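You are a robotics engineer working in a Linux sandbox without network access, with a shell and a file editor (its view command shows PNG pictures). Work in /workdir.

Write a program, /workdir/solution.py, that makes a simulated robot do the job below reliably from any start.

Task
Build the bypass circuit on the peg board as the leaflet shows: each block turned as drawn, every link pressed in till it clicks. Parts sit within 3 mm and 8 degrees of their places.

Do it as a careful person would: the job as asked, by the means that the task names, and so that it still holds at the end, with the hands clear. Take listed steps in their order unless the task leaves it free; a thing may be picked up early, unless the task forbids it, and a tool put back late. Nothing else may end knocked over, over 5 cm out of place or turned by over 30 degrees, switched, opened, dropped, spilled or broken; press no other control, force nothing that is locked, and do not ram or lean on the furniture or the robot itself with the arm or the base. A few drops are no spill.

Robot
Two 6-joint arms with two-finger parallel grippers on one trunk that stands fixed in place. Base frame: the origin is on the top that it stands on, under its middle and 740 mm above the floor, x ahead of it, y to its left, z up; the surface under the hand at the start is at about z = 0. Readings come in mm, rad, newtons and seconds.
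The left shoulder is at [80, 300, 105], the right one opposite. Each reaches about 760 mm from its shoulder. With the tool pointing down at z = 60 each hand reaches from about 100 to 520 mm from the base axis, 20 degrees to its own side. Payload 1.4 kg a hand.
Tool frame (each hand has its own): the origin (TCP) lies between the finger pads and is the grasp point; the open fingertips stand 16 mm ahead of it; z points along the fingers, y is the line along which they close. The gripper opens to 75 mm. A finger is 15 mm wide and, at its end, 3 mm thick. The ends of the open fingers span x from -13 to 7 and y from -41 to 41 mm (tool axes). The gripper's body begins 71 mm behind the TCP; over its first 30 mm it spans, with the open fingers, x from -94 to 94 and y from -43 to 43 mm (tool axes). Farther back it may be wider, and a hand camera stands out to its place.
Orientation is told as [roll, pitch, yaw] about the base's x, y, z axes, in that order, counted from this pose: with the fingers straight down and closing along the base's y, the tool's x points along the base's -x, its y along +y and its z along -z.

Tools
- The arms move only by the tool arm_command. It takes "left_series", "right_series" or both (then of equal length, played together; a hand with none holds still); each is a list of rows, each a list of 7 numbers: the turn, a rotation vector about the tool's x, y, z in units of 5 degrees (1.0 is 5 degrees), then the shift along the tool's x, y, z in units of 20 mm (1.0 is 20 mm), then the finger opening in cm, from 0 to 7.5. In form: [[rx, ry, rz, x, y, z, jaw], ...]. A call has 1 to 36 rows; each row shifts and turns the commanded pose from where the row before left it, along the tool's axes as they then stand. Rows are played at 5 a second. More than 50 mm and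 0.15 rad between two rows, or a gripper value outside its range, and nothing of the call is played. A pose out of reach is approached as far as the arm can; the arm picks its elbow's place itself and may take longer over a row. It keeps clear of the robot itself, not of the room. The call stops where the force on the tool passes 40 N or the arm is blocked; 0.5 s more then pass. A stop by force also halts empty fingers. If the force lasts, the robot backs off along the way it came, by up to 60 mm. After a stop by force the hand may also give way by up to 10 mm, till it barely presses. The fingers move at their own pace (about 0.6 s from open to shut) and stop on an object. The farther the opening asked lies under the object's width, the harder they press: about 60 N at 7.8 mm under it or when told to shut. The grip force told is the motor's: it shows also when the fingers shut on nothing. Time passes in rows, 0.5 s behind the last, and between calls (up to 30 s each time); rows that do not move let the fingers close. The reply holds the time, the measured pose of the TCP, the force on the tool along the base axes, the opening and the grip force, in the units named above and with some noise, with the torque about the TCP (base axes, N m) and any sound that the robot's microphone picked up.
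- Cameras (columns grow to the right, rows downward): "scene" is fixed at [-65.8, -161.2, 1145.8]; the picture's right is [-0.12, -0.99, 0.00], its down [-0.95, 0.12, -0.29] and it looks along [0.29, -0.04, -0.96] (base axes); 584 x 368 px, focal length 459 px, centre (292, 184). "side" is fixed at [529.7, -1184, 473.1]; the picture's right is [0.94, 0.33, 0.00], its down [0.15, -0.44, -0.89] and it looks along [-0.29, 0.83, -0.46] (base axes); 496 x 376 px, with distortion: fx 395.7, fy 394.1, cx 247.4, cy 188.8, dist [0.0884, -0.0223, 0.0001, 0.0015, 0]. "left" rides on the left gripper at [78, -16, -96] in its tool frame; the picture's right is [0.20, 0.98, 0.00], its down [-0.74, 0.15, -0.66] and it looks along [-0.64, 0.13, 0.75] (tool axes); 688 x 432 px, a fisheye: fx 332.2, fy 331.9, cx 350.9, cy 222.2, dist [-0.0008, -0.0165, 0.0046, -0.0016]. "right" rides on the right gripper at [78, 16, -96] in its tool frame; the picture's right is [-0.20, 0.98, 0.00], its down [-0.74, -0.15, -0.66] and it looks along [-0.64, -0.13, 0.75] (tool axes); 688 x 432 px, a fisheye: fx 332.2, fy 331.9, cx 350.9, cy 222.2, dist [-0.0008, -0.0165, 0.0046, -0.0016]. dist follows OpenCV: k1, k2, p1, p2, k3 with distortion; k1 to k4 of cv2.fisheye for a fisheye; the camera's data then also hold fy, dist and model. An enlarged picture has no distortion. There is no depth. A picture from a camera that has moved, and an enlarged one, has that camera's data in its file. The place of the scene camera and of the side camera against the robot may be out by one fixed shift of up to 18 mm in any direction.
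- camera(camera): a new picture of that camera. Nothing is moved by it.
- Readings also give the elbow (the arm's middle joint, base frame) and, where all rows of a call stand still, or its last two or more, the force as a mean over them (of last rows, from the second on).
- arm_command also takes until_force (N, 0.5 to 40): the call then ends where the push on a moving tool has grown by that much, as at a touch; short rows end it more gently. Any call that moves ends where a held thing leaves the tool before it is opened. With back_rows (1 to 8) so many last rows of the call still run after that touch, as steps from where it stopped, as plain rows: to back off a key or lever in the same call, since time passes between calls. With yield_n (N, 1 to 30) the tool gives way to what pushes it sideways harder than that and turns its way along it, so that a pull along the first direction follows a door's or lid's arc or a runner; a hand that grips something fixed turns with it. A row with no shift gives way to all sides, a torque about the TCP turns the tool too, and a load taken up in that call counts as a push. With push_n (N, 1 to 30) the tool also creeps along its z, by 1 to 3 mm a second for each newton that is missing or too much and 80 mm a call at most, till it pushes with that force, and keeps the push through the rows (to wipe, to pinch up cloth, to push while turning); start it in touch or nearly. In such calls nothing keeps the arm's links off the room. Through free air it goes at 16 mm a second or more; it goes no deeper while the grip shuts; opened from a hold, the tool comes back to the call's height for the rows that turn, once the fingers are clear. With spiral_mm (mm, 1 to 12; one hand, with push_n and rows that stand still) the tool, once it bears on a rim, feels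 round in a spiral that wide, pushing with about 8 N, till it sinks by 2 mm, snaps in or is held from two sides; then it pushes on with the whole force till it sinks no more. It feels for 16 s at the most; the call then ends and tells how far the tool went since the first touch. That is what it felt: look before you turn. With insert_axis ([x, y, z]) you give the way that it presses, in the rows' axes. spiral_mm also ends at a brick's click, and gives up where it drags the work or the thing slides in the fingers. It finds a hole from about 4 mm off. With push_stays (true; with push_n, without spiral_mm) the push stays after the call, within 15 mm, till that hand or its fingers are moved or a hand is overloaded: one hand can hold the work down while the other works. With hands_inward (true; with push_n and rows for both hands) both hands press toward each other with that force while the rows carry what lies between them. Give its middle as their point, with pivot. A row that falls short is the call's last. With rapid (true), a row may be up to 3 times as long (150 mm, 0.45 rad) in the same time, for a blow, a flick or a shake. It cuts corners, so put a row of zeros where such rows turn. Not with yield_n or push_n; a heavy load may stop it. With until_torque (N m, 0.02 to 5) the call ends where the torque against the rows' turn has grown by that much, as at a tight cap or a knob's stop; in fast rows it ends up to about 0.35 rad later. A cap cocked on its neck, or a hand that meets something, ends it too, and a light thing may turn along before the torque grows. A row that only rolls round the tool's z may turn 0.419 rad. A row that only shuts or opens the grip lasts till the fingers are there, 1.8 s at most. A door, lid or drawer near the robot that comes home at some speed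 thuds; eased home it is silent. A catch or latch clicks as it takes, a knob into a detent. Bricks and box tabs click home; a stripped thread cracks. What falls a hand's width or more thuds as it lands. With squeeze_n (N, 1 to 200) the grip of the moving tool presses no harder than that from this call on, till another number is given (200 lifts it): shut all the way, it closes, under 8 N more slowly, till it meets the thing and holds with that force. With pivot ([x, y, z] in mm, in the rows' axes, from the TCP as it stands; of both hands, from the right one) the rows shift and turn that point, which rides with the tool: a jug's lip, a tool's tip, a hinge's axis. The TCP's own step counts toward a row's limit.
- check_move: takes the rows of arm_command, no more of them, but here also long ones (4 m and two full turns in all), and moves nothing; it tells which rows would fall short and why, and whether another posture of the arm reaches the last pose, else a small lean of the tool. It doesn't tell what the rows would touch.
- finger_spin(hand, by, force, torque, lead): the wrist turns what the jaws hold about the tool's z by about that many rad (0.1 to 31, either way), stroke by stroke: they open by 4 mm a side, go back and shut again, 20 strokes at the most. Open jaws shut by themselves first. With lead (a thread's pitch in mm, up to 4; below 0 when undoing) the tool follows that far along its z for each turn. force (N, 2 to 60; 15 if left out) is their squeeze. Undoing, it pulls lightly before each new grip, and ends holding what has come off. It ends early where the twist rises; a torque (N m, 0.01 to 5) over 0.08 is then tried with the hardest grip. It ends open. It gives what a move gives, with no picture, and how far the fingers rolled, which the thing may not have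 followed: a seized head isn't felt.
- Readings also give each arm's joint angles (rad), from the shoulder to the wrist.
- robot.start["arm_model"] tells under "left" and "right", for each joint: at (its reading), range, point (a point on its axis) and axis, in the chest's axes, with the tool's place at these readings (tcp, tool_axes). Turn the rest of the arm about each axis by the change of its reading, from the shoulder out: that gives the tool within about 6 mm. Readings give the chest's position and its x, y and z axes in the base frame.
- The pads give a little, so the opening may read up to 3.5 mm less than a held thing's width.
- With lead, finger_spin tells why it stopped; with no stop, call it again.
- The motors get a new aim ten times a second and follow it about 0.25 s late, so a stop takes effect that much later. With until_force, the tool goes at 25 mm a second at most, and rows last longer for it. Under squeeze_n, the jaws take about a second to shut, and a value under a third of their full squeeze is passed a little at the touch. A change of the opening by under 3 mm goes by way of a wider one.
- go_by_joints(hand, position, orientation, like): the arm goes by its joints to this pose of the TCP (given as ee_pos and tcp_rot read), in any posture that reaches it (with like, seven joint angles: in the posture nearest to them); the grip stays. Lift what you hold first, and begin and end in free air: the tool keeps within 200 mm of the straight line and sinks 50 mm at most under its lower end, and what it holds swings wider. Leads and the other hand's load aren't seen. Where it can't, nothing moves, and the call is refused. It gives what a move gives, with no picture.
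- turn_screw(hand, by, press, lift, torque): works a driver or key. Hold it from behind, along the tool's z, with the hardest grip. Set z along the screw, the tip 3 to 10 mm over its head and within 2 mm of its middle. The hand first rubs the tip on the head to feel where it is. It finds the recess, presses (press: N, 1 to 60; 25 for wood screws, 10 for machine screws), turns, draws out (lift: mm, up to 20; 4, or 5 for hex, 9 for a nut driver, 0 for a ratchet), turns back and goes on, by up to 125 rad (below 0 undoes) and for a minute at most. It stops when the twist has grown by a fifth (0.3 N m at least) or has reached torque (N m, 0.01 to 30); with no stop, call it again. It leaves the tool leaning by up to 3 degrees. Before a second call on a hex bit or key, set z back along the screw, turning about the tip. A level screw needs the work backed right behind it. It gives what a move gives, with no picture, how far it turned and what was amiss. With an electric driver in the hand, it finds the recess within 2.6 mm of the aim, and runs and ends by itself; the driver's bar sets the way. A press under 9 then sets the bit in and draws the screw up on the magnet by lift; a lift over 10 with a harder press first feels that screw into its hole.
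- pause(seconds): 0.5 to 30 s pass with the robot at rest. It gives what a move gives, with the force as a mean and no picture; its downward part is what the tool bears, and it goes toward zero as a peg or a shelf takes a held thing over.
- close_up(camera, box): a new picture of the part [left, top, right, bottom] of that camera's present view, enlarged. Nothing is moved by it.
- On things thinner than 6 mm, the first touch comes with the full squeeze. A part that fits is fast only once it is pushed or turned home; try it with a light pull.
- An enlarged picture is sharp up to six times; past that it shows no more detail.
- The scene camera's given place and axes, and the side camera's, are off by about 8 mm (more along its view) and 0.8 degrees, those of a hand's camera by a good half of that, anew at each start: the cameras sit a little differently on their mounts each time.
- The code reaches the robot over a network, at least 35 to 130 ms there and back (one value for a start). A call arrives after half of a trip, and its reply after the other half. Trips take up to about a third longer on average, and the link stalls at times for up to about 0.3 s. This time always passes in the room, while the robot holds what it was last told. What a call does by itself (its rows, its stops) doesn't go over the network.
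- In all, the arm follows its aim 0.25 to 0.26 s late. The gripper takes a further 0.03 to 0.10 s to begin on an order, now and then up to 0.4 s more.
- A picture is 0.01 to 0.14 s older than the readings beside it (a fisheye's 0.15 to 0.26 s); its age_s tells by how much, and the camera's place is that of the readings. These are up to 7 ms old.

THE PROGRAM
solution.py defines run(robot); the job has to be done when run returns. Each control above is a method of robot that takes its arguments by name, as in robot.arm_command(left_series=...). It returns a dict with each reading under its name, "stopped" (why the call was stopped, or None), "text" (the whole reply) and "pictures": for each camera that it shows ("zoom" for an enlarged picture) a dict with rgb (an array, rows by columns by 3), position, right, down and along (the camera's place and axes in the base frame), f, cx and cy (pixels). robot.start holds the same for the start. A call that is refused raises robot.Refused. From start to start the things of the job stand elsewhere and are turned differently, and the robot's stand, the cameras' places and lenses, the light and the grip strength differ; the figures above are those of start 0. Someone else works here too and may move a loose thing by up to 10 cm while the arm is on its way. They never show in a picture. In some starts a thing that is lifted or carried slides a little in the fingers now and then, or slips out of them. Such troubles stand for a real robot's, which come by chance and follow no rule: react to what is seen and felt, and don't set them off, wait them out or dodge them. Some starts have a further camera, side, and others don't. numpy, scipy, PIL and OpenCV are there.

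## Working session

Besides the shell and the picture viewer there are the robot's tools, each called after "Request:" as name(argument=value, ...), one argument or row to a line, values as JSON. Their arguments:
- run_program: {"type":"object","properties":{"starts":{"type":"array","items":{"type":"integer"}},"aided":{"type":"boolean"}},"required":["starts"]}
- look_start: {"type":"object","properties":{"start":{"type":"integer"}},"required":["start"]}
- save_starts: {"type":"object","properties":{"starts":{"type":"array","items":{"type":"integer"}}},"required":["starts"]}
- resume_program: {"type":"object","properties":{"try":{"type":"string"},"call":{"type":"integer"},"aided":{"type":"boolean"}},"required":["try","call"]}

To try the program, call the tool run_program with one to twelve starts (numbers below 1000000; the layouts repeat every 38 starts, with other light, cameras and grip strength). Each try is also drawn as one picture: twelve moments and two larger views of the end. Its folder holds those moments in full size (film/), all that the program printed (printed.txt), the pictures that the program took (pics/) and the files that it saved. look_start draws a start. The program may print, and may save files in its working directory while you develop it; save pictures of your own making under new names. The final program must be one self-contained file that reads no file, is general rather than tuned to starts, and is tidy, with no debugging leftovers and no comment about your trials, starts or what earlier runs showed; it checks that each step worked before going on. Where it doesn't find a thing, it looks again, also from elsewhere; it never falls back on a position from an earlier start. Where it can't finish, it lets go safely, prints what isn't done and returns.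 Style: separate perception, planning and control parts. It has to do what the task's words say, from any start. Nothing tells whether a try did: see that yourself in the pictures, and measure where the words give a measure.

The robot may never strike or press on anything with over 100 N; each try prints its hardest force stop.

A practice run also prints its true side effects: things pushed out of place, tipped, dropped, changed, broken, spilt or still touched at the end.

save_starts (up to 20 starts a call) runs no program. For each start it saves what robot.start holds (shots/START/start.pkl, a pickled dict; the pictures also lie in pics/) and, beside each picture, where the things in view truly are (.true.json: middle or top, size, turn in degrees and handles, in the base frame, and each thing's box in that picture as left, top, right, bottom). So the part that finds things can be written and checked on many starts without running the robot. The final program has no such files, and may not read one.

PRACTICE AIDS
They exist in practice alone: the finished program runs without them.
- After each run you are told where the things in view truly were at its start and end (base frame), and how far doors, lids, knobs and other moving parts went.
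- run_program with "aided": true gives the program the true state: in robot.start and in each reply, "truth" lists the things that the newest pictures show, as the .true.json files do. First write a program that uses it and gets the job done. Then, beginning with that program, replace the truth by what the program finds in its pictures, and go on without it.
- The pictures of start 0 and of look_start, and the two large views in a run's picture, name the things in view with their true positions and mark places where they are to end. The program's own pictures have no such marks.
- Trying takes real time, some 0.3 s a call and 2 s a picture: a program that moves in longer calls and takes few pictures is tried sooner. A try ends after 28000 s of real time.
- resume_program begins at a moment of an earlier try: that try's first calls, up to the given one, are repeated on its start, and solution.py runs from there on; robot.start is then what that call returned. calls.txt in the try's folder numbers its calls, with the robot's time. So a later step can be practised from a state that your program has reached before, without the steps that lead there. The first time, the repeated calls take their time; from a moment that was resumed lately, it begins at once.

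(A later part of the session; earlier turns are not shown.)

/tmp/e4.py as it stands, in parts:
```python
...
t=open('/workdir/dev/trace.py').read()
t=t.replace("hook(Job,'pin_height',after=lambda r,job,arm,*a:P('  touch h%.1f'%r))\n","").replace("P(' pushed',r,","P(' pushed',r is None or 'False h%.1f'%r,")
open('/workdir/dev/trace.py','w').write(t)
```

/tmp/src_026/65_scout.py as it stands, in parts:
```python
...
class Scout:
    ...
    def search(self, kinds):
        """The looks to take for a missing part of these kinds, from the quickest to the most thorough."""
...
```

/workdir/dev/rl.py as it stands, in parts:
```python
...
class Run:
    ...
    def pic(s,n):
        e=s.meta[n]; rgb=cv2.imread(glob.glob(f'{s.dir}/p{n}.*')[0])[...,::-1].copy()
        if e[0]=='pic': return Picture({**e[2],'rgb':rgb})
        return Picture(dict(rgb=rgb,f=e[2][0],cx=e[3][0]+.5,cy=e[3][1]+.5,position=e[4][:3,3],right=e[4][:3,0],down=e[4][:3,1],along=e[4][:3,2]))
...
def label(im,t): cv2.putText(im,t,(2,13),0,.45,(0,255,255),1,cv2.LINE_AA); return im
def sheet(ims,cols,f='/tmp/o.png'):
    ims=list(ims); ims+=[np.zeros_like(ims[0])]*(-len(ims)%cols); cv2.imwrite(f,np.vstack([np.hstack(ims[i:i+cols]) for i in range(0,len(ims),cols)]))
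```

```bash
cd /workdir; cat src/65_scout.py
```

```text
# ======================================================================
# Control: going about and looking
# ======================================================================

class Scout:
    """Moves the arms about the table and keeps the layout up to date from their cameras."""

    def __init__(self, rig):
        self.rig, self.arms, self.calibration = rig, rig.arms, rig.calibration
        self.layout = Layout(rig.calibration)
        self.scene_camera = None

    def room(self, arm):
        loose = [part.body for part in self.layout.loose]
        return Room(self.layout.fixed_bodies() + loose + self.arms[-arm.side].bodies, BLOCK_HEIGHT)

    def travel(self, arm, goal, wanted=12.0):
        """Take an arm to a posture by a free way."""
        if goal is None:
            raise Trouble(f"the {arm.name} hand can't reach its aim")
        goal = arm.posture.limited(goal)
        room, tool = self.room(arm), forward(arm.side, goal)
        for attempt in range(3):
            distance, angle = pose_gap(arm.tool, tool)
            if attempt and distance < 8 and angle < 3 * DEG:
                return
            paths = (find_path(arm.posture, room, arm.joints, goal, gap) for gap in (wanted, wanted / 2, 2.0))
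            is_near = distance < 20 and angle < 6 * DEG
            path = sweep(arm.posture, arm.joints, goal) if is_near else next(filter(None, paths), None)
            if path is None:
                raise Trouble(f"the {arm.name} arm has no free way")
            arm.follow(path)
        if pose_gap(arm.tool, tool)[0] > 12:
            raise Trouble(f"the {arm.name} arm fell short")

    def park(self, arm, wanted=20.0):
        if np.abs(arm.joints - parked(arm.side)).max() > 0.15:
            self.travel(arm, parked(arm.side), wanted)

    def robot_bodies(self):
        return [body for arm in self.arms.values() for body in arm.bodies]

    def screens(self, arm):
        """What of the robot can hide things from this arm's camera."""
        return gripper_blockers(arm.tool, arm.opening) + arm.bodies[:2] + arm.load + self.arms[-arm.side].bodies

    def see_fingers(self, arm, picture):
        fit = fit_fingers((picture, arm.camera), arm.tool, arm.opening)
        if fit.support > 0.7:
            self.calibration.see_fingers(arm.side, inverse(arm.camera) @ fit.pose, fit.covariance)

    def see_board(self, arm, picture):
        """The board's pose as this arm has to reckon with it here, or None."""
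        doubt = self.calibration.doubt(arm.side, arm.link_joints)
        fit = self.layout.fit_board((picture, arm.camera), self.screens(arm), doubt)
        if fit.support < 0.55 or fit.count < 60:
            return None
        seen = inverse(arm.camera) @ fit.pose
        return arm.camera @ seen if self.calibration.see_board(arm.side, arm.link_joints, seen, fit.covariance) else None

    def see_load(self, arm, picture):
        """Measure how the held part sits in the hand."""
        (wide, close), part, grasp = arm.two_views(arm.load[0], picture), arm.part, arm.grasp
        held = fit_load(wide, close, arm.tool, arm.opening, part.kind, inverse(grasp.pose), grasp.is_measured)
        if held is None:
            return
        if part.kind.is_link and not grasp.is_measured:
            held = held_attitude(close, arm.tool, arm.opening, part.kind, held)
            part.pose = part.pose @ grasp.pose @ held
        arm.grasp = Grasp(inverse(held), int(np.argmax(np.abs(held[1, :3]))), grasp.width, is_measured=True)

    def see_parts(self, arm, picture, point, radius):
        view, screens = (picture, arm.camera), self.screens(arm)
        self.layout.see_rack(view, screens)
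        return self.layout.see_parts(view, screens, point[:2] - radius, point[:2] + radius, HAND_DOUBT)

    def views_of(self, point, distances, clearance):
        """Arms and postures from which a point shows, the best first."""
        options = []
        for arm in self.arms.values():
            room = Room(self.layout.fixed_bodies() + arm_bodies(-arm.side, parked(-arm.side), 75), BLOCK_HEIGHT)
            options += [(cost + 0.3 * np.abs(joints - arm.joints).max(), arm, joints) for cost, joints
                        in viewpoints(replace(arm.posture, opening=75.0), room, point, distances, clearance)]
        return [option[1:] for option in sorted(options, key=lambda option: option[0])]

    def pictures_of(self, point, most, distances=(200, 260), clearance=20.0):
        """Pictures (arm, picture) of a point, each taken from another side."""
        eyes = []
        for arm, joints in self.views_of(point, distances, clearance):
            eye = self.calibration.camera(arm.side, joints)[:3, 3]
            if len(eyes) < most and all(np.linalg.norm(eye - other) > 110 for other in eyes):
                eyes.append(eye)
                self.park(self.arms[-arm.side])
                arm.jaw = 75.0
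                self.travel(arm, joints)
                yield arm, arm.picture()

    def find_board(self, scene):
        """Get a first rough place for the board, from the scene camera or else from high over the table."""
        from_hands = ((picture, arm.camera) for y in (-250.0, 0.0, 250.0)
                      for arm, picture in self.pictures_of(np.array([300.0, y, 0.0]), 1, (440,), 60.0))
        for view in itertools.chain([(scene, scene.told)], from_hands):
            for ranges in ((120, 440, 6), (180, 520, 45)):
                fit = locate(self.layout.board_members(), view, shift(320, 0, 0), ranges, spread(0.8, 2, 10, 10))
                if fit.support > 0.5:
                    self.calibration.state[:3] = *fit.pose[:2, 3], yaw_of(fit.pose)
                    return fit.pose if view[0] is scene else self.layout.board
        raise Trouble("the board was not found")

    def calibrate(self, arm):
        """Learn the arm's errors from those views of the board that tell the most about them."""
        def merit(view):
            cost, joints = view
            doubt = self.calibration.doubt(arm.side, joints) / spread(0.3, 0.3, 1.0, 1.0)
            return np.log1p(doubt ** 2).sum() - 1.2 * cost if good else -abs(cost - 4.7)

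        self.park(self.arms[-arm.side], 30.0)
        views = viewpoints(arm.posture, self.room(arm), self.layout.board[:3, 3], (210, 280, 360, 440), 45.0)
        good = 0
        for _ in range(min(8, len(views))):
            _, joints = views.pop(int(np.argmax([merit(view) for view in views])))
            with contextlib.suppress(Trouble):
                self.travel(arm, joints, 45.0)
            picture = arm.picture()
            self.see_fingers(arm, picture)
            good += self.see_board(arm, picture) is not None
            if good == 4:
                break

    def set_up(self):
        """Clear the scene camera's view, find the board, calibrate both arms on it and take in the table."""
        for arm in self.arms.values():
            self.see_fingers(arm, arm.picture())
            drawn_in = np.array([arm.joints[0], -0.35, 2.0, 1.45, 0.0, 0.0])
            arm.follow(sweep(arm.posture, arm.joints, drawn_in) + sweep(arm.posture, drawn_in, parked(arm.side)))
        scene, robot = self.rig.scene_picture(), self.robot_bodies()
        from_board = inverse(self.find_board(scene)) @ scene.told
        rough = self.layout.board
        self.layout.see_fixed_things((scene, rough @ from_board), robot)
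        for arm in sorted(self.arms.values(), key=lambda arm: arm.side * rough[1, 3]):
            self.calibrate(arm)
        self.scene_camera = self.layout.board @ from_board
        self.take_in(scene, robot)

    def take_in(self, scene, robot):
        self.layout.see_fixed_things((scene, self.scene_camera), robot)
        self.layout.see_parts((scene, self.scene_camera), robot, *WORKSPACE, SCENE_DOUBT)

    def survey(self):
        """Look at the whole table again through the scene camera."""
        for arm in self.arms.values():
            self.park(arm)
        self.take_in(self.rig.scene_picture(), self.robot_bodies())

    def inspect(self, point, kind=None):
        """Look round a point, from a second side too unless a part of this kind turns up."""
        point = np.array([*point[:2], 10.0])
        elsewhere = [part for part in self.layout.loose if np.linalg.norm(part.centre - point) > 40]
        for arm, picture in self.pictures_of(point, 2):
            if any(part.kind is kind and part not in elsewhere for part in self.see_parts(arm, picture, point, 160)):
                return

    def look_further(self, cells, anchor):
        """Look at the stretch of these cells of the table where a part is likeliest to lie."""
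        neighbours = np.linalg.norm(cells[:, None] - cells, axis=-1) < 70
        best = np.argmax(neighbours @ np.exp(-np.linalg.norm(cells - anchor[:2, 3], axis=1) / 200))
        point = np.array([*cells[best], 10.0])
        self.layout.cell_doubts[self.layout.near(point, 45)] = HAND_DOUBT
        for arm, picture in self.pictures_of(point, 1):
            self.see_parts(arm, picture, point, 200)

    def search(self, kinds):
        """The looks to take for a missing part of these kinds, from the quickest to the most thorough."""
        for_links = any(kind.is_link for kind in kinds)
        anchor = self.layout.rack if for_links and self.layout.rack is not None else self.layout.board
        for doubt, most in ((SCENE_DOUBT, 2), (SCENE_DOUBT, 14), (HAND_DOUBT, 40)):
            for hint in [hint for hint in self.layout.hints if hint.kind in kinds][:most]:
                self.layout.hints.remove(hint)
                yield functools.partial(self.inspect, hint.centre, hint.kind)
            for _ in range(most):
                if len(cells := self.layout.unseen(doubt)):
                    yield functools.partial(self.look_further, cells, anchor)
            yield self.survey

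    def misfits(self, slots, pictures=()):
        """Those of the slots whose parts are seen from two sides not to sit right."""
        middle = apply(self.layout.board, np.mean([slot.pose[:3, 3] for slot in slots], 0))
        doubts = collections.Counter()
        for arm, picture in itertools.chain(pictures, self.pictures_of(middle, 3)):
            if (board := self.see_board(arm, picture)) is not None:
                sits = {slot: self.layout.sits((picture, arm.camera), self.screens(arm), board, slot) for slot in slots}
                slots = [slot for slot in slots if not sits[slot]]
                doubts.update(slot for slot in slots if sits[slot] is not None)
            if not slots:
                break
        return [slot for slot in slots if doubts[slot] >= 2]
```

```bash
cd /workdir/dev; export OMP_NUM_THREADS=1; cat > t.py <<'E'
from rl import *
R=Run('026_start16')
print([k for k in R.meta if 330<k<365])
ims=[]
for n in (337,338,343,344,351,352):
    if n in R.meta:
        p=R.pic(n); im=p.rgb[...,::-1].copy()
        im=cv2.resize(im,(460,int(460*im.shape[0]/im.shape[1]))); o=np.zeros((460,460,3),np.uint8); o[:im.shape[0]]=im; ims.append(label(o,str(n)))
sheet(ims,3)
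for e in R.log:
    if e[0]=='truth' and 335<e[1]<372:
        print(e[1],[(t['centre'],t['yaw'],t['tilt']) for t in e[2] if t['name']=='elbow block' and t['centre'][2]>22 ])
    if e[0]=='cmd' and 338<e[1]<352:
        r=e[3]; print(e[1],len(e[2]['right_series']),r['right_ee_pos'],r['right_ft_force'],r['right_grip_width'],r['stopped'])
E
python3 t.py
```

```text
[337, 338, 343, 344, 351, 352, 356, 357, 361, 362]
337 [([524.0, 22.0, 32.0], -117.0, 1)]
339 25 [286.6, -232.6, 64.7] [0.2, 0.7, -0.5] 39.6 None
340 4 [289.1, -228.4, 54.2] [0.4, -1.0, -0.2] 39.6 None
341 3 [287.1, -226.6, 47.3] [-0.7, 0.0, 0.8] 39.6 None
343 [([289.0, -220.0, 34.0], -90.0, 3)]
345 3 [288.4, -230.7, 48.1] [0.0, 0.4, 0.9] 39.6 None
346 3 [284.1, -230.9, 43.7] [0.9, 0.0, 0.2] 39.6 None
347 4 [284.1, -227.1, 40.7] [-0.6, 0.2, -0.1] 39.6 stopped in row 4 (right hand): the force on the tool changed by as much as was asked; the commanded pose now lies on the row's line, as far along as the tool gotTraceback (most recent call last):
  File "/workdir/dev/t.py", line 14, in <module>
    r=e[3]; print(e[1],len(e[2]['right_series']),r['right_ee_pos'],r['right_ft_force'],r['right_grip_width'],r['stopped'])
                           ~~~~^^^^^^^^^^^^^^^^
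KeyError: 'right_series'
```

View /tmp/o.png

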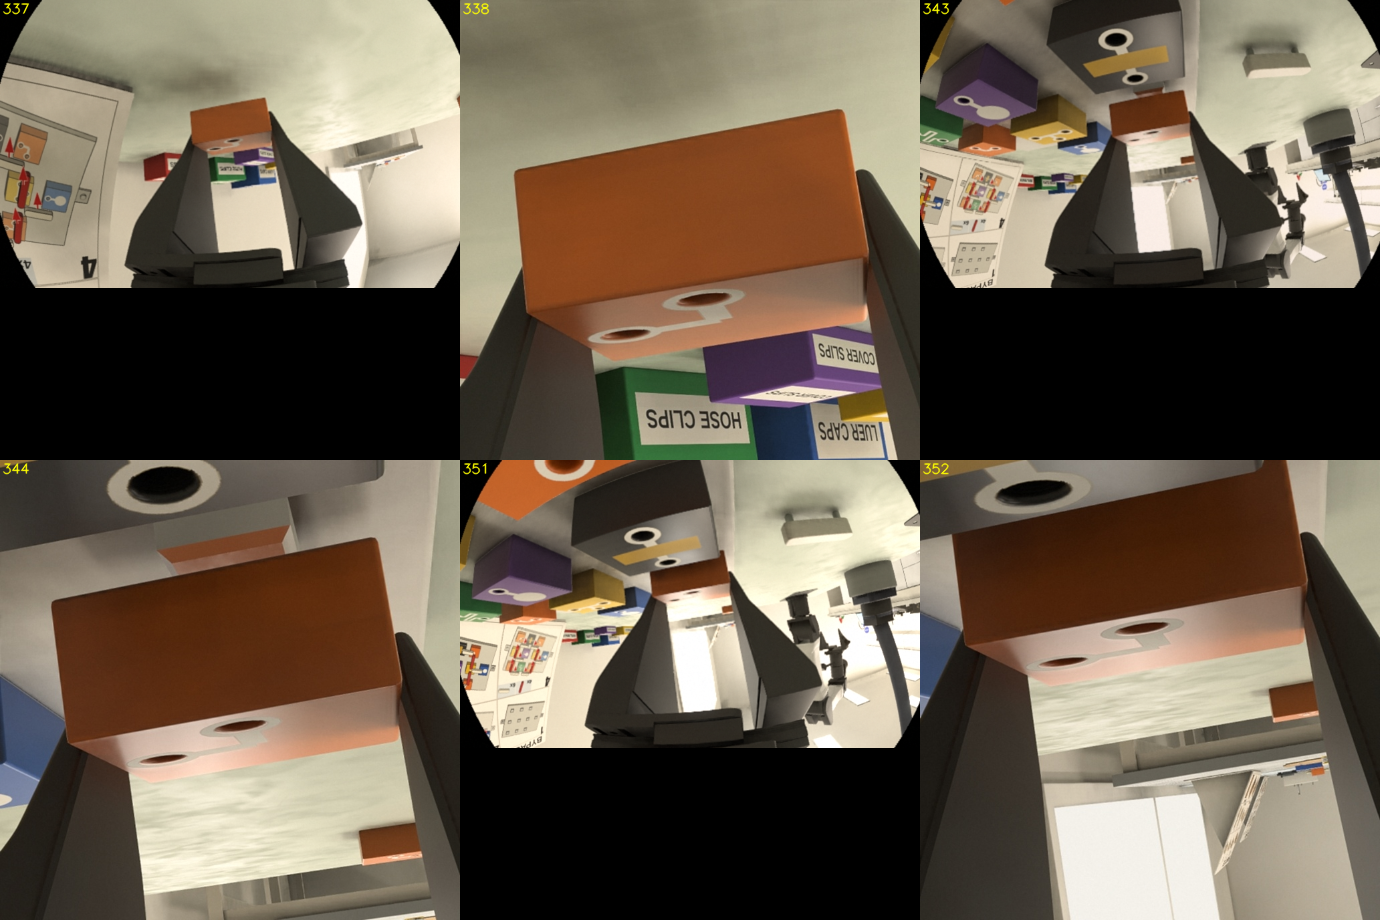

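```bash
cd /workdir; cat src/22_detect.py
```

```text
# ======================================================================
# Perception: finding loose parts
# ======================================================================

LEANING_COST = 10.0       # on the score of a fit that doesn't rest flat


class TopView:
    """A picture laid flat on a level plane, with rows along x and columns along y."""
    CELL = 2.0

    def __init__(self, view, low, high, height, blockers):
        picture, camera = view
        x, y = np.meshgrid(*(np.arange(a, b, self.CELL) for a, b in zip(low, high)), indexing="ij")
        self.points = np.dstack([x, y, np.full_like(x, height)])
        pixels = [picture.project(apply(inverse(camera), self.points + (dx, dy, 0)))
                  for dx in (-0.5, 0.5) for dy in (-0.5, 0.5)]
        rgb = np.mean([picture.sample(grid) for grid in pixels], 0)
        sight = camera[:3, 3] - self.points
        self.shown = picture.contains(pixels[0]) & (unit(sight)[..., 2] > 0.4)
        self.shown &= np.linalg.norm(sight, axis=-1) < 1.3 * picture.focal[0]
        self.shown[self.shown] = ~hidden(self.points[self.shown], camera[:3, 3], blockers)
        rgb[~self.shown] = self.usual = np.median(rgb[self.shown], 0) if self.shown.any() else np.ones(3)
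        self.rgb = rgb

    def share_shown(self, point, radius=40.0):
        near = np.linalg.norm(self.points[..., :2] - point[:2], axis=-1) < radius
        return self.shown[near].sum() * self.CELL ** 2 / (np.pi * radius ** 2)

    def shows_clearly(self, places):
        """Which places (x, y) show with room for a part round them."""
        clear = cv2.erode(self.shown.astype(np.uint8), np.ones((25, 25)), borderValue=0)
        index = np.round((places - self.points[0, 0, :2]) / self.CELL).astype(int)
        return clear[tuple(np.clip(index, 0, np.subtract(clear.shape, 1)).T)] > 0

    def tints(self, background):
        """Colours against a background, in the terms of Kind.colour."""
        logs = np.log((self.rgb + 2) / (background + 2))
        return np.dstack([logs[..., 0] - logs[..., 1], logs[..., 2] - logs[..., 1], logs.mean(-1)])

    def local_tints(self):
        return self.tints(cv2.medianBlur(self.rgb.round().astype(np.uint8), 45).astype(np.float32))

    def likeness(self, kind):
        """About 1 where the colour is the kind's, and 0 on the background."""
        weights = np.array([1.0, 1.0, 0.35])
        colour, tints = kind.colour * weights, self.local_tints * weights
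        share = tints @ colour / (colour @ colour)
        stray = np.linalg.norm(tints - share[..., None] * colour, axis=-1) / (0.12 + 0.2 * np.linalg.norm(colour))
        return (np.clip(1.5 * share - 0.4, 0, 1.3) * np.exp(-stray ** 2) * self.shown).astype(np.float32)

    def patches(self, kind, most):
        """Patches of the kind's colour and size that stand out on both sides and at an end: middle, yaw, strength."""
        likeness = self.likeness(kind)
        x, y = np.mgrid[-22:23, -22:23] * self.CELL
        yaws = np.arange(0, 180 if kind.is_link else 90, 10) * DEG
        responses = []
        for yaw in yaws:
            along, across = x * np.cos(yaw) + y * np.sin(yaw), y * np.cos(yaw) - x * np.sin(yaw)
            gap = np.maximum(np.abs(along) - kind.size[0] / 2, np.abs(across) - kind.size[1] / 2)
            rim, end = (gap > 3) & (gap < 10), np.abs(across) < kind.size[1] / 2
            zones = [gap < -1] + [rim & ~end & (across * side > 0) for side in (-1, 1)]
            zones += [rim & end & (along * side > 0) for side in (-1, 1)]
            inside, left, right, front, back = (cv2.filter2D(likeness, -1, zone / zone.sum()) for zone in zones)
            responses.append(inside - np.maximum(np.maximum(left, right), np.minimum(front, back)))
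        response, found = np.max(responses, 0), []
        while len(found) < most and response.max() > 0.2:
            cell = np.unravel_index(response.argmax(), response.shape)
            found.append((self.points[cell], yaws[np.argmax([layer[cell] for layer in responses])], response[cell]))
            response[np.linalg.norm(self.points - self.points[cell], axis=-1) < 0.45 * kind.size[:2].sum()] = 0
        return found


@dataclass(eq=False)
class Part:
    kind: Kind
    pose: np.ndarray
    doubt: float = 0.0        # how far off its place may be
    score: float = 0.0        # of the fit that found it
    attempts: int = 0         # how often it has been gone for
    misses: list = field(default_factory=list)   # poses of the tool at which a grasp failed

    @property
    def centre(self):
        return apply(self.pose, self.kind.centre)

    @property
    def body(self):
        return Body(self.kind.bounds, self.pose, self.doubt)

    def overlaps(self, other):
        core = self.kind.centre + np.outer(np.linspace(-0.4, 0.4, 9), (self.kind.size[0], 0, 0))
        inside = apply(inverse(other.pose) @ self.pose, core) - other.kind.centre
        return bool(np.any(np.all(np.abs(inside) < other.kind.size / 2 + (0, 2, 0), 1)))


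def floor_heights(point, reach, supports):
    """The heights of the surfaces on which something near this point could rest."""
    x, y = np.mgrid[-1:1:7j, -1:1:7j].reshape(2, -1) * reach
    probes = np.stack([point[0] + x, point[1] + y, np.zeros_like(x)], 1)
    heights = np.zeros(len(probes))
    for body in supports:
        top = round(apply(body.pose, body.solid.corners)[:, 2].max())
        heights = np.maximum(heights, top * hidden(probes, np.array([*point[:2], 1e4]), [body]))
    return np.unique(heights)


def attitudes(kind, tipped):
    """The ways a part can rest, as turns of the upright part."""
    if kind.is_link:
        return [rot_x(quarter * np.pi / 2) for quarter in ((1, 2, 3) if tipped else (0,))]
    quarters = [rot_z(angle) for angle in np.arange(0, kind.period - 0.1, np.pi / 2)]
    if not tipped:
        return quarters
    return [rot_x(np.pi)] + [rot_z(facing * np.pi / 2) @ rot_x(np.pi / 2) @ spin
                             for facing in range(4) for spin in quarters]


def identify(view, kind, point, yaw, rotations, supports, blockers):
    """The best fit of a kind to a patch of its colour, over some attitudes and the heights it could rest at."""
    eye = view[1][:3, 3]
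    floors = floor_heights(point, kind.size[0] / 2, supports)
    rests = [(floor, spread(1.2, 10, 10, 1.5), 0.0) for floor in floors]
    rests += [((low + high) / 2 - 3, spread(10, 10, 10, 4), LEANING_COST) for low, high in zip(floors, floors[1:])]
    twists = twist_grid(0, 0, (10 * DEG, 5 * DEG), (8, 2), (8, 2), 0)
    fits = []
    for rotation, (floor, deviation, cost) in itertools.product(rotations, rests):
        resting = pose(rotation, -rotation @ kind.centre)
        height = floor - apply(resting, kind.bounds.corners)[:, 2].min()
        middle = eye + (point - eye) * (eye[2] - height - 0.3 * kind.size[2]) / (eye[2] - point[2])
        fit = find_pose([(kind.shape, resting)], view, flat_pose(*middle[:2], yaw, height), deviation, twists,
                        blockers=blockers, best=1)
        fits.append(replace(fit, pose=fit.pose @ resting, score=fit.score - cost))
    return max(fits, key=lambda fit: fit.score)


def squared(part_pose):
    """A part's rotation, tipped by the least that puts it flat on a face."""
    axis = np.argmax(np.abs(part_pose[2, :3]))
    return turn_onto(np.sign(part_pose[2, axis]) * part_pose[:3, axis], np.eye(3)[2]) @ part_pose[:3, :3]


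def track(view, part, supports, blockers):
    """Fit a part near the place and in the attitude that it is known to have."""
    place = shift(*part.centre)
    attitude = inverse(place) @ part.pose
    twists = twist_grid(0, 0, (10 * DEG, 5 * DEG), (14, 2), (14, 2), (3, 3))
    fit = find_pose([(part.kind.shape, attitude)], view, place, spread(3, 10, 10, 3), twists, blockers=blockers)
    top = fit.pose[:3, 3] + (0, 0, 0.3 * part.kind.size[2])
    fit = replace(fit, pose=fit.pose @ attitude, score=fit.score - LEANING_COST)
    return max(fit, identify(view, part.kind, top, 0.0, [squared(fit.pose)], supports, blockers),
               key=lambda fit: fit.score)


def recognise(view, kind, point, yaw, supports, blockers):
    """Fit a kind to a patch of its colour: upright or, where that is in doubt, tipped over."""
    fit = identify(view, kind, point, yaw, attitudes(kind, False), supports, blockers)
    if fit.firmness > 0.3 if kind.is_link else fit.support < 0.7:
        tipped = identify(view, kind, point, yaw, attitudes(kind, True), supports, blockers)
        if tipped.score > fit.score and (kind.is_link or tipped.support > 0.8):
            return tipped
    return fit


def shows(view, points, blockers):
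    """Which points are in a view, unhidden, and near enough for a pixel to the millimetre."""
    picture, camera = view
    seen = apply(inverse(camera), points)
    return (picture.contains(picture.project(seen)) & (np.linalg.norm(seen, axis=1) < 1.3 * picture.focal[0])
            & ~hidden(points, camera[:3, 3], blockers))


def share_in_view(kind, fit, view):
    """How much of a fitted part's outline is neither hidden nor outside the picture."""
    return fit.count / len(kind.shape.outline(apply(inverse(fit.pose), view[1][:3, 3]))[0])


def find_parts(view, top, wanted, known, supports, blockers):
    """The parts in a top view, and hints of further ones: clear patches of a part's colour that don't fit its shape.

    `wanted` tells how many of each kind there may be, `known` lists likely ones.
    """
    fits, hints = [(part.kind, track(view, part, supports, blockers)) for part in known], []
    for kind, count in wanted.items():
        for point, yaw, strength in top.patches(kind, count + 12):
            fit = recognise(view, kind, point, yaw, supports, blockers)
            if fit.score * fit.firmness > (60 if kind is WHITE_LINK else 35) and share_in_view(kind, fit, view) > 0.55:
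                fits.append((kind, fit))
            if strength > 0.4 and fit.support > 0.45:
                hints.append(Part(kind, fit.pose, score=min(strength, 0.7) * fit.support))
    ground = Room(supports)
    candidates = [Part(kind, fit.pose, score=fit.score) for kind, fit in fits
                  if fit.support > 0.6 and fit.firmness > 0.38 and fit.score > 55
                  and (not kind.is_link or ground.clearance([Body(kind.shape.covers[0], fit.pose)]) > -4)]
    found = []
    for part in sorted(candidates + hints, key=lambda part: -part.score):
        if not any(part.overlaps(other) or other.overlaps(part) for other in found):
            found.append(part)
    return [part for part in found if part in candidates], [part for part in found if part in hints]
```

```bash
cd /workdir; cat src/20_vision.py; cat dev/inhand.py; cat dev/loads.py
```

```text
# ======================================================================
# Perception: pictures and the fitting of shapes to their edges
# ======================================================================

class Picture:
    """A camera picture with its lens model."""

    def __init__(self, data):
        self.rgb = data["rgb"]
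        self.height, self.width = self.rgb.shape[:2]
        self.focal = np.array([data["f"], data.get("fy", data["f"])])
        self.centre = np.array([data["cx"], data["cy"]]) - 0.5
        self.fisheye = data["dist"] if data.get("model") == "fisheye" else None
        u, _, vt = np.linalg.svd(np.stack([data["right"], data["down"], data["along"]], 1))
        self.told = pose(u @ vt, data["position"])
        self.smooth = cv2.GaussianBlur(self.rgb.astype(np.float32), (0, 0), 0.7)
        self.edge_maps = functools.cache(self._edge_maps)

    def project(self, points):
        """Pixels of points given in the camera's frame."""
        if self.fisheye is None:
            return points[..., :2] / np.maximum(points[..., 2:], 1e-3) * self.focal + self.centre
        radius = np.linalg.norm(points[..., :2], axis=-1, keepdims=True) + 1e-9
        angle = np.minimum(np.arctan2(radius, points[..., 2:]), 1.5)
        bent = angle * np.polyval([*self.fisheye[::-1], 1.0], angle * angle)
        return points[..., :2] * bent / radius * self.focal + self.centre

    def contains(self, pixels, border=3):
        inside = np.all((pixels > border) & (pixels < [self.width - 1 - border, self.height - 1 - border]), -1)
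        if self.fisheye is not None:
            inside &= np.linalg.norm((pixels - self.centre) / self.focal, axis=-1) < 1.0
        return inside

    def sample(self, pixels):
        grid = pixels.astype(np.float32)
        return cv2.remap(self.smooth, grid[..., 0], grid[..., 1], cv2.INTER_LINEAR, borderMode=cv2.BORDER_REPLICATE)

    def edge_offsets(self, pixels, normals, signs, reach, keep=4):
        """The strongest edges across each pixel: offsets along the normal, and strengths."""
        steps = np.arange(-reach - 2, reach + 3)
        line = pixels[:, None] + steps[:, None] * normals[:, None]
        along = normals[:, None, ::-1] * [1, -1]
        profile = sum(self.sample(line + s * along) for s in (-1.5, 0, 1.5)) / 3
        slope = (profile[:, 2:] - profile[:, :-2]) / 2
        bright = slope.mean(-1)
        tint = np.linalg.norm(slope - bright[..., None], axis=-1)
        strength = np.where(signs[:, None] == 0, np.hypot(bright, 1.5 * tint), np.maximum(bright * signs[:, None], 0))
        left, middle, right = strength[:, :-2], strength[:, 1:-1], strength[:, 2:]
        peaks = np.where((middle > left) & (middle >= right), middle, 0)
        offsets = steps[2:-2] + 0.5 * (left - right) / np.minimum(left - 2 * middle + right, -1e-6)
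        best = np.argsort(-peaks, 1)[:, :keep]
        return np.take_along_axis(offsets, best, 1), np.take_along_axis(peaks, best, 1)

    def _edge_maps(self, blur):
        """Edge evidence for eight directions of the normal, spread over `blur` pixels."""
        gx, gy = (cv2.Sobel(self.smooth, cv2.CV_32F, *order, scale=1 / 8) for order in ((1, 0), (0, 1)))
        xx, xy, yy = (cv2.transform(a * b, np.ones((1, 3))) for a, b in ((gx, gx), (gx, gy), (gy, gy)))
        slopes = [np.sqrt(np.abs(math.cos(a) ** 2 * xx + math.sin(2 * a) * xy + math.sin(a) ** 2 * yy))
                  for a in np.arange(8) * np.pi / 8]
        maps = []
        for index, across in enumerate(slopes):
            evidence = np.clip(cv2.GaussianBlur(across - 1.5 * slopes[index - 4], (0, 0), 1.0) / 5, 0, 1)
            evidence = cv2.dilate(evidence, np.ones((2 * int(blur / 2) + 1,) * 2, np.uint8))
            maps.append(cv2.GaussianBlur(evidence, (0, 0), blur / 2))
        return np.array(maps)


def stitched(whole, tiles, scale):
    """One sharp picture, `scale` times the size of the whole one, from enlarged tiles of it."""
    rgb = cv2.resize(whole["rgb"], None, fx=scale, fy=scale, interpolation=cv2.INTER_CUBIC)
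    lens = {key: whole[key] * scale for key in ("f", "cx", "cy")}
    for tile in tiles:
        zoom = lens["f"] / tile["f"]
        warp = np.array([[zoom, 0, lens["cx"] - 0.5 - zoom * (tile["cx"] - 0.5)],
                         [0, zoom, lens["cy"] - 0.5 - zoom * (tile["cy"] - 0.5)]])
        covered = cv2.warpAffine(np.ones(tile["rgb"].shape[:2], np.uint8), warp, rgb.shape[1::-1], flags=cv2.INTER_NEAREST)
        rgb[covered > 0] = cv2.warpAffine(tile["rgb"], warp, rgb.shape[1::-1], flags=cv2.INTER_CUBIC,
                                          borderMode=cv2.BORDER_REPLICATE)[covered > 0]
    return Picture({**whole, **lens, "fy": lens["f"], "rgb": rgb})


@dataclass
class Fit:
    pose: np.ndarray          # of the fitted group, in the frame of the view
    information: np.ndarray   # 6 x 6, on a twist in the group's own frame
    support: float            # share of the visible outline that lies on an edge
    firmness: float           # the same share for the edges of the worst supported direction
    count: int                # number of visible outline points
    score: float              # outline points on an edge less those off one, less the strain on the prior

    @property
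    def covariance(self):
        return np.linalg.inv(self.information + np.diag(spread(30, 30, 100, 100) ** -2))


def visible_outline(members, blockers, group, camera):
    """Outline of the members (shape, pose in the group) in the group's frame.

    The blocking bodies stand in the same frame as the group and the camera.
    """
    eye = apply(inverse(group), camera[:3, 3])
    found = []
    for index, (shape, frame) in enumerate(members):
        points, tangents, signs = shape.outline(apply(inverse(frame), eye))
        found.append((apply(frame, points), tangents @ frame[:3, :3].T, signs, np.full(len(signs), index)))
    points, tangents, signs, owners = map(np.concatenate, zip(*found))
    shown = ~hidden(apply(group, points), camera[:3, 3], blockers)
    for index, (shape, frame) in enumerate(members):
        others = shown & (owners != index)
        shown[others] = ~hidden(points[others], eye, [Body(solid, frame, -0.05) for solid in shape.covers])
    return points[shown], tangents[shown], signs[shown]


def image_normals(picture, seen, points, tangents):
    """Pixels of outline points and the unit normals to the left of their tangents."""
    pixels = picture.project(apply(seen, points))
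    along = unit(picture.project(apply(seen, points + 0.05 * tangents)) - pixels)
    return pixels, along[..., ::-1] * [1, -1]


def fit_pose(members, view, guess, deviation, blockers=(), reaches=(3.0, 1.5, 0.8), start=None):
    """Fit a rigid group of shapes to the edges in a view (picture, camera pose).

    The guess with its deviation (of a twist in the group's frame) is the prior.
    Edges are sought within each of the reaches (mm) in turn.
    """
    picture, camera = view
    prior = np.diag(1 / np.square(deviation))
    group = guess if start is None else start
    for reach in reaches:
        points, tangents, signs = visible_outline(members, blockers, group, camera)
        seen = inverse(camera) @ group
        pixels, normals = image_normals(picture, seen, points, tangents)
        inside = picture.contains(pixels)
        if inside.sum() < 8:
            return Fit(guess, np.zeros((6, 6)), 0.0, 0.0, 0, 0.0)
        points, pixels, normals, signs = points[inside], pixels[inside], normals[inside], signs[inside]
        motion = np.stack([np.sum((picture.project(apply(seen, points + 0.01 * axis)) - pixels) * normals, 1) / 0.01
                           for axis in np.eye(3)], 1)
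        rows, scales = np.hstack([np.cross(points, motion), motion]), np.linalg.norm(motion, axis=1)
        window = np.maximum(reach * scales, 2.0)
        offsets, strengths = picture.edge_offsets(pixels, normals, signs, int(np.ceil(window.max())))
        strengths = np.where(np.abs(offsets) <= window[:, None], strengths, 0)
        trust = np.clip((strengths - 1.2) / 5, 0, 1) * np.sqrt(strengths / (strengths.max(1, keepdims=True) + 1e-6))
        noise = np.hypot(0.45, 0.1 * scales)
        away = pose_twist(inverse(guess) @ group)
        step = np.zeros(6)
        for narrowing in (0.6, 0.45, 0.33, 0.25, 0.2, 0.2):
            width = np.hypot(noise, narrowing * reach * scales)
            errors = offsets - (rows @ step)[:, None]
            weights = trust * np.exp(-0.5 * (errors / width[:, None]) ** 2)
            chosen = np.arange(len(rows)), weights.argmax(1)
            weight = weights[chosen] / (6 * width ** 2)
            information = rows.T @ (rows * weight[:, None])
            step = np.linalg.solve(information + prior, rows.T @ (weight * offsets[chosen]) - prior @ away)
        group = group @ twist_pose(step)
    closeness = (np.exp(-(errors / (2 * width[:, None])) ** 4) * np.clip(strengths - 1.2, 0, 1)).max(1)
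    strain = (away + step) @ prior @ (away + step)
    firmness = np.linalg.eigvals(np.linalg.solve(normals.T @ normals + np.eye(2), normals.T * closeness @ normals))
    return Fit(group, information, closeness.mean(), firmness.real.min(), len(rows),
               np.sum(2 * closeness - 1) - 1.5 * strain)


def search_poses(members, view, guess, twists, blur, blockers=(), best=4, most=250):
    """The best distinct poses among the guess moved by each of the twists."""
    picture, camera = view
    points, tangents, _ = visible_outline(members, blockers, guess, camera)
    seen = inverse(camera) @ guess
    inside = np.flatnonzero(picture.contains(picture.project(apply(seen, points))))
    if len(inside) < 10:
        return [guess]
    picked = inside[np.linspace(0, len(inside) - 1, min(most, len(inside))).astype(int)]
    points, tangents = points[picked], tangents[picked]
    maps = picture.edge_maps(blur)
    scores, probes = [], []
    for chunk in np.array_split(twists, len(twists) // 1000 + 1):
        turns = turn(chunk[:, :3]).transpose(0, 2, 1)
        pixels, normals = image_normals(picture, seen, points @ turns + chunk[:, None, 3:], tangents @ turns)
        bins = np.round(np.arctan2(normals[..., 1], normals[..., 0]) * 8 / np.pi).astype(int) % 8
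        cells = np.clip(np.round(pixels), 0, [picture.width - 1, picture.height - 1]).astype(int)
        scores.append(np.where(picture.contains(pixels), maps[bins, cells[..., 1], cells[..., 0]], 0.15).mean(1))
        probes.append(pixels[:, ::max(1, len(points) // 8)])
    scores, probes = np.concatenate(scores), np.concatenate(probes)
    found = []
    for _ in range(best):
        top = scores.argmax()
        found.append(guess @ twist_pose(twists[top]))
        scores[np.linalg.norm(probes - probes[top], axis=-1).max(1) < 2 * blur] = -1
    return found


def twist_grid(*axes):
    """All twists on a grid; each axis is 0 or (half range, step)."""
    values = [[0.0] if not axis else np.arange(-int(axis[0] / axis[1]), int(axis[0] / axis[1]) + 1) * axis[1]
              for axis in axes]
    return np.stack(np.meshgrid(*values, indexing="ij"), -1).reshape(-1, 6)


def find_pose(members, view, guess, deviation, twists, blur=4, blockers=(), best=2, reaches=(3.0, 1.5, 0.8)):
    """Search among the twists of a guess, fit the most promising ones, and keep the best fit."""
    return max((fit_pose(members, view, guess, deviation, blockers, reaches, start)
                for start in search_poses(members, view, guess, twists, blur, blockers, best)),
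               key=lambda fit: fit.score)


from rl import *
np.set_printoptions(precision=0,suppress=True,linewidth=200)
def cases(pat):
    for d in sorted(glob.glob(f'/workdir/runs/{pat}*')):
        if not os.path.exists(d+'/log.pkl'): continue
        r=Run(d[14:])
        for e in r.get('load'):
            k=NAME[e[3]]; n=e[1]; m=r.meta[n]
            if k.is_link and not e[6]: yield d[14:],n,k,(r.pic(n),e[2]),(r.pic(n+1),e[2]),m[5],m[6],inverse(m[5])@e[4],inverse(m[5])@e[5]
import os
if __name__=='__main__':
  for name,n,k,wide,close,tool,op,held,prior in cases('02[1-3]'):
    fing=gripper_blockers(tool,op,.7); S=[]
    for q in range(4):
        h=held@pose(rot_x(q*np.pi/2),k.centre-rot_x(q*np.pi/2)@k.centre)
        f=max((fit_pose([(s,h)],close,tool,np.array([.8*DEG,4*DEG,.8*DEG,4,.5,4]),fing,(1.5,.8,.6,.4,.3,.3)) for s in k.close_shapes),key=lambda f:f.score); S.append((f.score,f.support*100))
    S=np.array(S); m=S[1:,0].max()-S[0,0]
    if m>-15: print(name,n,k.name[:3],'axis',np.abs(held[1,:3]).argmax(),op,'pins to',-held[:3,2]*10,S[:,0],S[:,1],round(m))
from rl import *
BOARD={'021_start9':(360,-250),'021_start17':(360,50),'021_start3':(360,150),'021_start11':(360,-250)}
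def cases(kind='short link'):
    out=[]
    for name,B in BOARD.items():
        r=Run(name); TR={e[1]:e[2] for e in r.get('truth')}; BF={e[1]:e for e in r.get('board')}; cur=None
        for e in r.get('load'):
            n=e[1]; m=r.meta[n]
            if not e[6]: cur=dict(name=name[9:],n=n,kind=NAME[e[3]],wide=(r.pic(n),e[2]),close=(r.pic(n+1),e[2]),tool=m[5],op=m[6],prior=inverse(m[5])@e[5],got=inverse(m[5])@e[4],ref=None) if e[3]==kind else None
            elif cur and cur['ref'] is None and n in BF:
                t=[t for t in TR[n] if t['name']==kind and t['centre'][2]>38]
                cur['ref']=(inverse(BF[n][3])@m[5],np.array(t[0]['centre'])-[*B,0] if t else None,t[0]['tilt'] if t else None); cur['later']=((r.pic(n),e[2]),(r.pic(n+1),e[2]),m[5]); out.append(cur)
    return out
def err(c,held):
    T=c['ref'][0]@held; d=apply(T,[0,0,9])-c['ref'][1]; ax=c['ref'][0][:3,0]*[1,1,0]; ax=unit(ax); return np.array([d@ax,d@np.cross([0,0,1],ax),d[2],np.degrees(np.arccos(T[2,2]))-c['ref'][2]])
if __name__=='__main__':
    C=cases(); print(len(C))
    for key in('prior','got'):
        E=np.array([err(c,c[key]) for c in C]); print(key,E.mean(0),E.std(0),np.abs(E).max(0))
    for corners,fil,cre in (((2.8,5),1.1,True),((2.8,5),1.1,False),((2.8,5),.7,True),((2.8,5.5),.8,False),((2.5,5),.7,False),((3,5),1.0,False)):
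        S=[Shape([rounded_box(46,12,7,18,c,fil,spacing=.7,creases=cre)]) for c in (corners,corners[::-1])]; E=[];sup=[]
        for c in C:
            fing=gripper_blockers(c['tool'],c['op'],.7)
            f=max((fit_pose([(s,c['prior'])],c['close'],c['tool'],np.array([.8*DEG,1.2*DEG,.8*DEG,2.5,.5,2.5]),fing,(3,1.5,.8,.6,.4)) for s in S),key=lambda f:f.score)
            E.append(err(c,inverse(c['tool'])@f.pose@c['prior'])); sup.append(f.support)
        E=np.array(E); print(corners,fil,cre,'%.2f'%np.mean(sup),E.mean(0),E.std(0),np.abs(E).max(0))
```

```bash
cd /workdir; grep -n "def fit_load" -B3 -A75 src/35_layout.py
```

```text
44-    return replace(fit, pose=fit.pose @ inverse(mount), information=into_camera.T @ fit.information @ into_camera)
45-
46-
47:def fit_load(wide, close, tool, opening, kind, held, is_measured):
48-    """The pose in the tool's frame of a held part, from a wide and a close view, or None.
49-
50-    Edges behind the part can mimic its own, so it counts as slid or swung only where that fits clearly better.
51-    """
52-    def best_fit(deviation, reaches, starts):
53-        return max((fit_pose([(shape, held)], close, tool, deviation, fingers, reaches, start)
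54-                    for shape in kind.close_shapes for start in starts), key=lambda fit: fit.score)
55-
56-    fingers, narrowing = gripper_blockers(tool, opening, 0.7), (3.0, 1.5, 0.8, 0.6, 0.4, 0.3, 0.3)
57-    if is_measured:
58-        fit = best_fit(spread(0.1, 0.1, 0.1, 0.1), narrowing[-1:], [tool])
59-    else:
60-        fit = best_fit(np.array([0.8 * DEG, 4 * DEG, 0.8 * DEG, 4, 0.5, 4]), narrowing,
61-                       [tool @ pose(rot_x(roll * DEG)) for roll in (0, -1.5, 1.5)])
62-    twists = twist_grid(0, (36 * DEG, 6 * DEG), 0, (14, 2), 0, (8, 2))
63-    moved = best_fit(np.array([1.5 * DEG, 8 * DEG, 1.5 * DEG, 6, 0.6, 5]), narrowing[1:],
64-                     [tool, *search_poses([(kind.shape, held)], wide, tool, twists, 3, fingers)])
65-    if moved.support > fit.support + 0.1 and moved.score > fit.score:
66-        fit = moved
67-    return inverse(tool) @ fit.pose @ held if fit.support > 0.5 else None
68-
69-
70-def held_attitude(close, tool, opening, kind, held):
71-    """A held link's pose in the tool's frame, rolled by quarters if its pins plainly stand out another way."""
72-    fingers, deviation = gripper_blockers(tool, opening, 0.7), np.array([0.8 * DEG, 4 * DEG, 0.8 * DEG, 4, 0.5, 4])
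73-    rolls = [held @ pose(roll, kind.centre - roll @ kind.centre) for roll in [np.eye(3), *attitudes(kind, True)]]
74-    fits = [max((fit_pose([(shape, rolled)], close, tool, deviation, fingers, (1.5, 0.8, 0.6, 0.4, 0.3, 0.3))
75-                 for shape in kind.close_shapes), key=lambda fit: fit.score) for rolled in rolls]
76-    best = int(np.argmax([fit.score for fit in fits]))
77-    return inverse(tool) @ fits[best].pose @ rolls[best] if fits[best].support > fits[0].support + 0.08 else held
78-
79-
80-def fit_offered(wide, close, fingers, kind, place):
81-    """The pose of a part that the other hand holds out at about this place."""
82-    twists = twist_grid(0, 0, 0, (8, 2), (8, 2), (6, 3))
83-    fit = max((fit_pose([(shape, np.eye(4))], close, place, spread(1.5, 1.5, 3, 3), fingers, (3, 1.5, 0.8, 0.5), start)
84-               for start in search_poses([(kind.shape, np.eye(4))], wide, place, twists, 3, fingers)
85-               for shape in kind.close_shapes), key=lambda fit: fit.score)
86-    return fit.pose if fit.support > 0.55 else place
87-
88-
89-def depth_amendment(tool, camera, height):
90-    """The change of a grasp for a held part that touches a surface but seems this high above it.
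91-
92-    What the camera is least sure of is how far away the part is.
93-    """
94-    sight = unit(tool[:3, 3] - camera[:3, 3])
95-    return shift(*(np.clip(height * sight[2] / (sight[2] ** 2 + 0.15), -3, 3) * sight @ tool[:3, :3]))
96-
97-
98-class Layout:
99-    """What is known of the table: the fixed things, the loose parts, the filled slots and what has been seen."""
100-
101-    def __init__(self, calibration):
102-        self.calibration = calibration
103-        self.rack = self.leaflet = None
104-        self.clutter, self.loose, self.filled = [], [], []
105-        self.lost = []            # parts that may turn up again, and then keep their history
106-        self.hints = []           # what the scene camera could not quite make out as parts, the likeliest first
107-        self.cells = np.mgrid[-30:680:20, WORKSPACE[0][1] + 10:WORKSPACE[1][1]:20].reshape(2, -1).T
108-        self.cell_doubts = np.full(len(self.cells), np.inf)   # of the best view of each cell of the table
109-
110-    @property
111-    def board(self):
112-        return self.calibration.board()
113-
114-    def missing(self):
115-        """How many parts of each kind are not yet on the board."""
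116-        return collections.Counter(slot.kind for slot in SLOTS if slot not in self.filled)
117-
118-    def uncovered(self):
119-        """The filled slots that no link lies on."""
120-        return [slot for slot in self.filled if not any(other.lies_on(slot) for other in self.filled)]
121-
122-    def board_members(self):
```

```bash
cd /workdir; for d in runs/02[1-6]_start*; do grep " load p.* m " $d/out.txt | python3 -c "
import sys,re
for l in sys.stdin:
    if 'NONE' in l: print('$d'[5:],l.strip()); continue
    v=[float(x) for x in re.search(r'\[(.*)\]',l).group(1).split()]
    if max(map(abs,v))>1.0: print('$d'[5:],l.strip())
"; done
```

```text
021_start11 438  837   load p437 39.2 m [ 0.2 -0.5  0.4  0.8  0.1  3.2]
021_start11 893 1548   load p892 10.7 m [-0.4  2.   0.1 -0.2 -0.1 -0.8]
021_start17 100  207   load p99 39.3 m [-0.  -1.6 -0.3  0.3 -0.   3.7]
021_start17 827 1330   load p826 10.6 m [-0.1  5.3 -0.9 -1.   0.4  1.8]
021_start3 314  495   load p313 39.5 m [ 0.1 -1.7  0.3  1.3  0.1  3.2]
021_start3 796 1300   load p795 44.8 m [-0.4  4.7 -0.2 -1.2  0.   0.3]
022_start0 338  532   load p337 39.6 m [ 0.  -1.8 -0.1  0.  -0.   1.1]
022_start14 99  197   load p98 39.4 m [-0.4 -2.2 -0.4 -0.3 -0.1  3.2]
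022_start14 359  601   load p358 39.3 m [ 0.4 -0.7  0.4  1.2  0.1  5.7]
022_start14 394  646   load p393 39.4 m [ 0.1 -1.9  0.1  0.3  0.   1.9]
022_start14 825 1262   load p824 56.9 m [-0.3  4.6 -0.  -1.5  0.1  0. ]
022_start14 855 1323   load p854 11.1 m [ 2.   2.8  0.7  0.6  0.8 -2.1]
022_start14 910 1413   load p909 44.9 m [ 1.   1.5  0.7  0.1  0.1 -0.7]
022_start14 964 1521   load p963 11.1 m [ 0.6  1.  -0.2  0.7  0.4 -1.2]
022_start8 1039 1827   load p1038 10.8 m [-0.5 -3.7 -0.6  0.5 -0.3  1. ]
023_start12 379  683   load p378 39.0 m [-0.7 -4.9  0.1 -0.5 -0.1  6.7]
023_start13 355  598   load p354 39.2 m [ 0.1 -1.8  0.1  1.8 -0.   1.8]
023_start19 508  816   load p507 11.0 m [ 1.4  1.9  0.4  0.5  0.6 -1.8]
023_start19 788 1219   load p787 44.8 m [ 0.5  1.1  0.4  1.   0.6 -1.8]
023_start19 863 1345   load p862 9.9 m [-0.3 -3.2 -0.6  1.  -0.3  1.2]
023_start19 964 1519   load p963 11.0 m [-0.2 -4.3 -1.1  0.5 -0.5  1.5]
025_start1 502  785   load p501 10.9 m [-0.3  2.6  0.1  0.2 -0.3 -1.7]
025_start1 616  937   load p615 11.0 m [-1.1  1.5  0.   0.5 -0.5 -1. ]
025_start12 508  888   load p507 10.8 m [ 1.1  1.8  0.6  1.1  0.7 -3.1]
025_start4 356  539   load p355 39.2 m [-0.  -6.1  0.2  1.2 -0.   0. ]
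025_start4 622  886   load p621 56.9 m [ 0.1  2.9  0.1  0.7  0.1 -2.1]
025_start5 128  253   load p127 39.5 m [-0.  -2.1  0.1  0.3 -0.   1.9]
026_start16 344  551   load p343 39.6 m [ -0.2   2.8  -0.4 -11.1  -0.2  -6.6]
026_start16 352  559   load p351 39.6 m [ 0.3  0.7 -0.1 -1.3 -0.8  2. ]
026_start18 720 1109   load p719 10.0 m [-2.  -2.1 -0.9  0.2 -0.9  0.9]
026_start6 357  569   load p356 39.1 m [-0.7 -0.2 -0.1 -0.1 -0.1  3.8]
026_start6 607  904   load p606 10.8 m [ 1.2  0.9  0.2  1.   0.5 -1.6]
026_start6 720 1062   load p719 10.8 m [-1.4 -1.8 -0.5  0.1 -0.6  0.8]
026_start7 391  629   load p390 11.0 m [ 1.3  1.8  0.3  0.5  0.6 -1.7]grep: runs/024_start12/out.txt: No such file or directory
```

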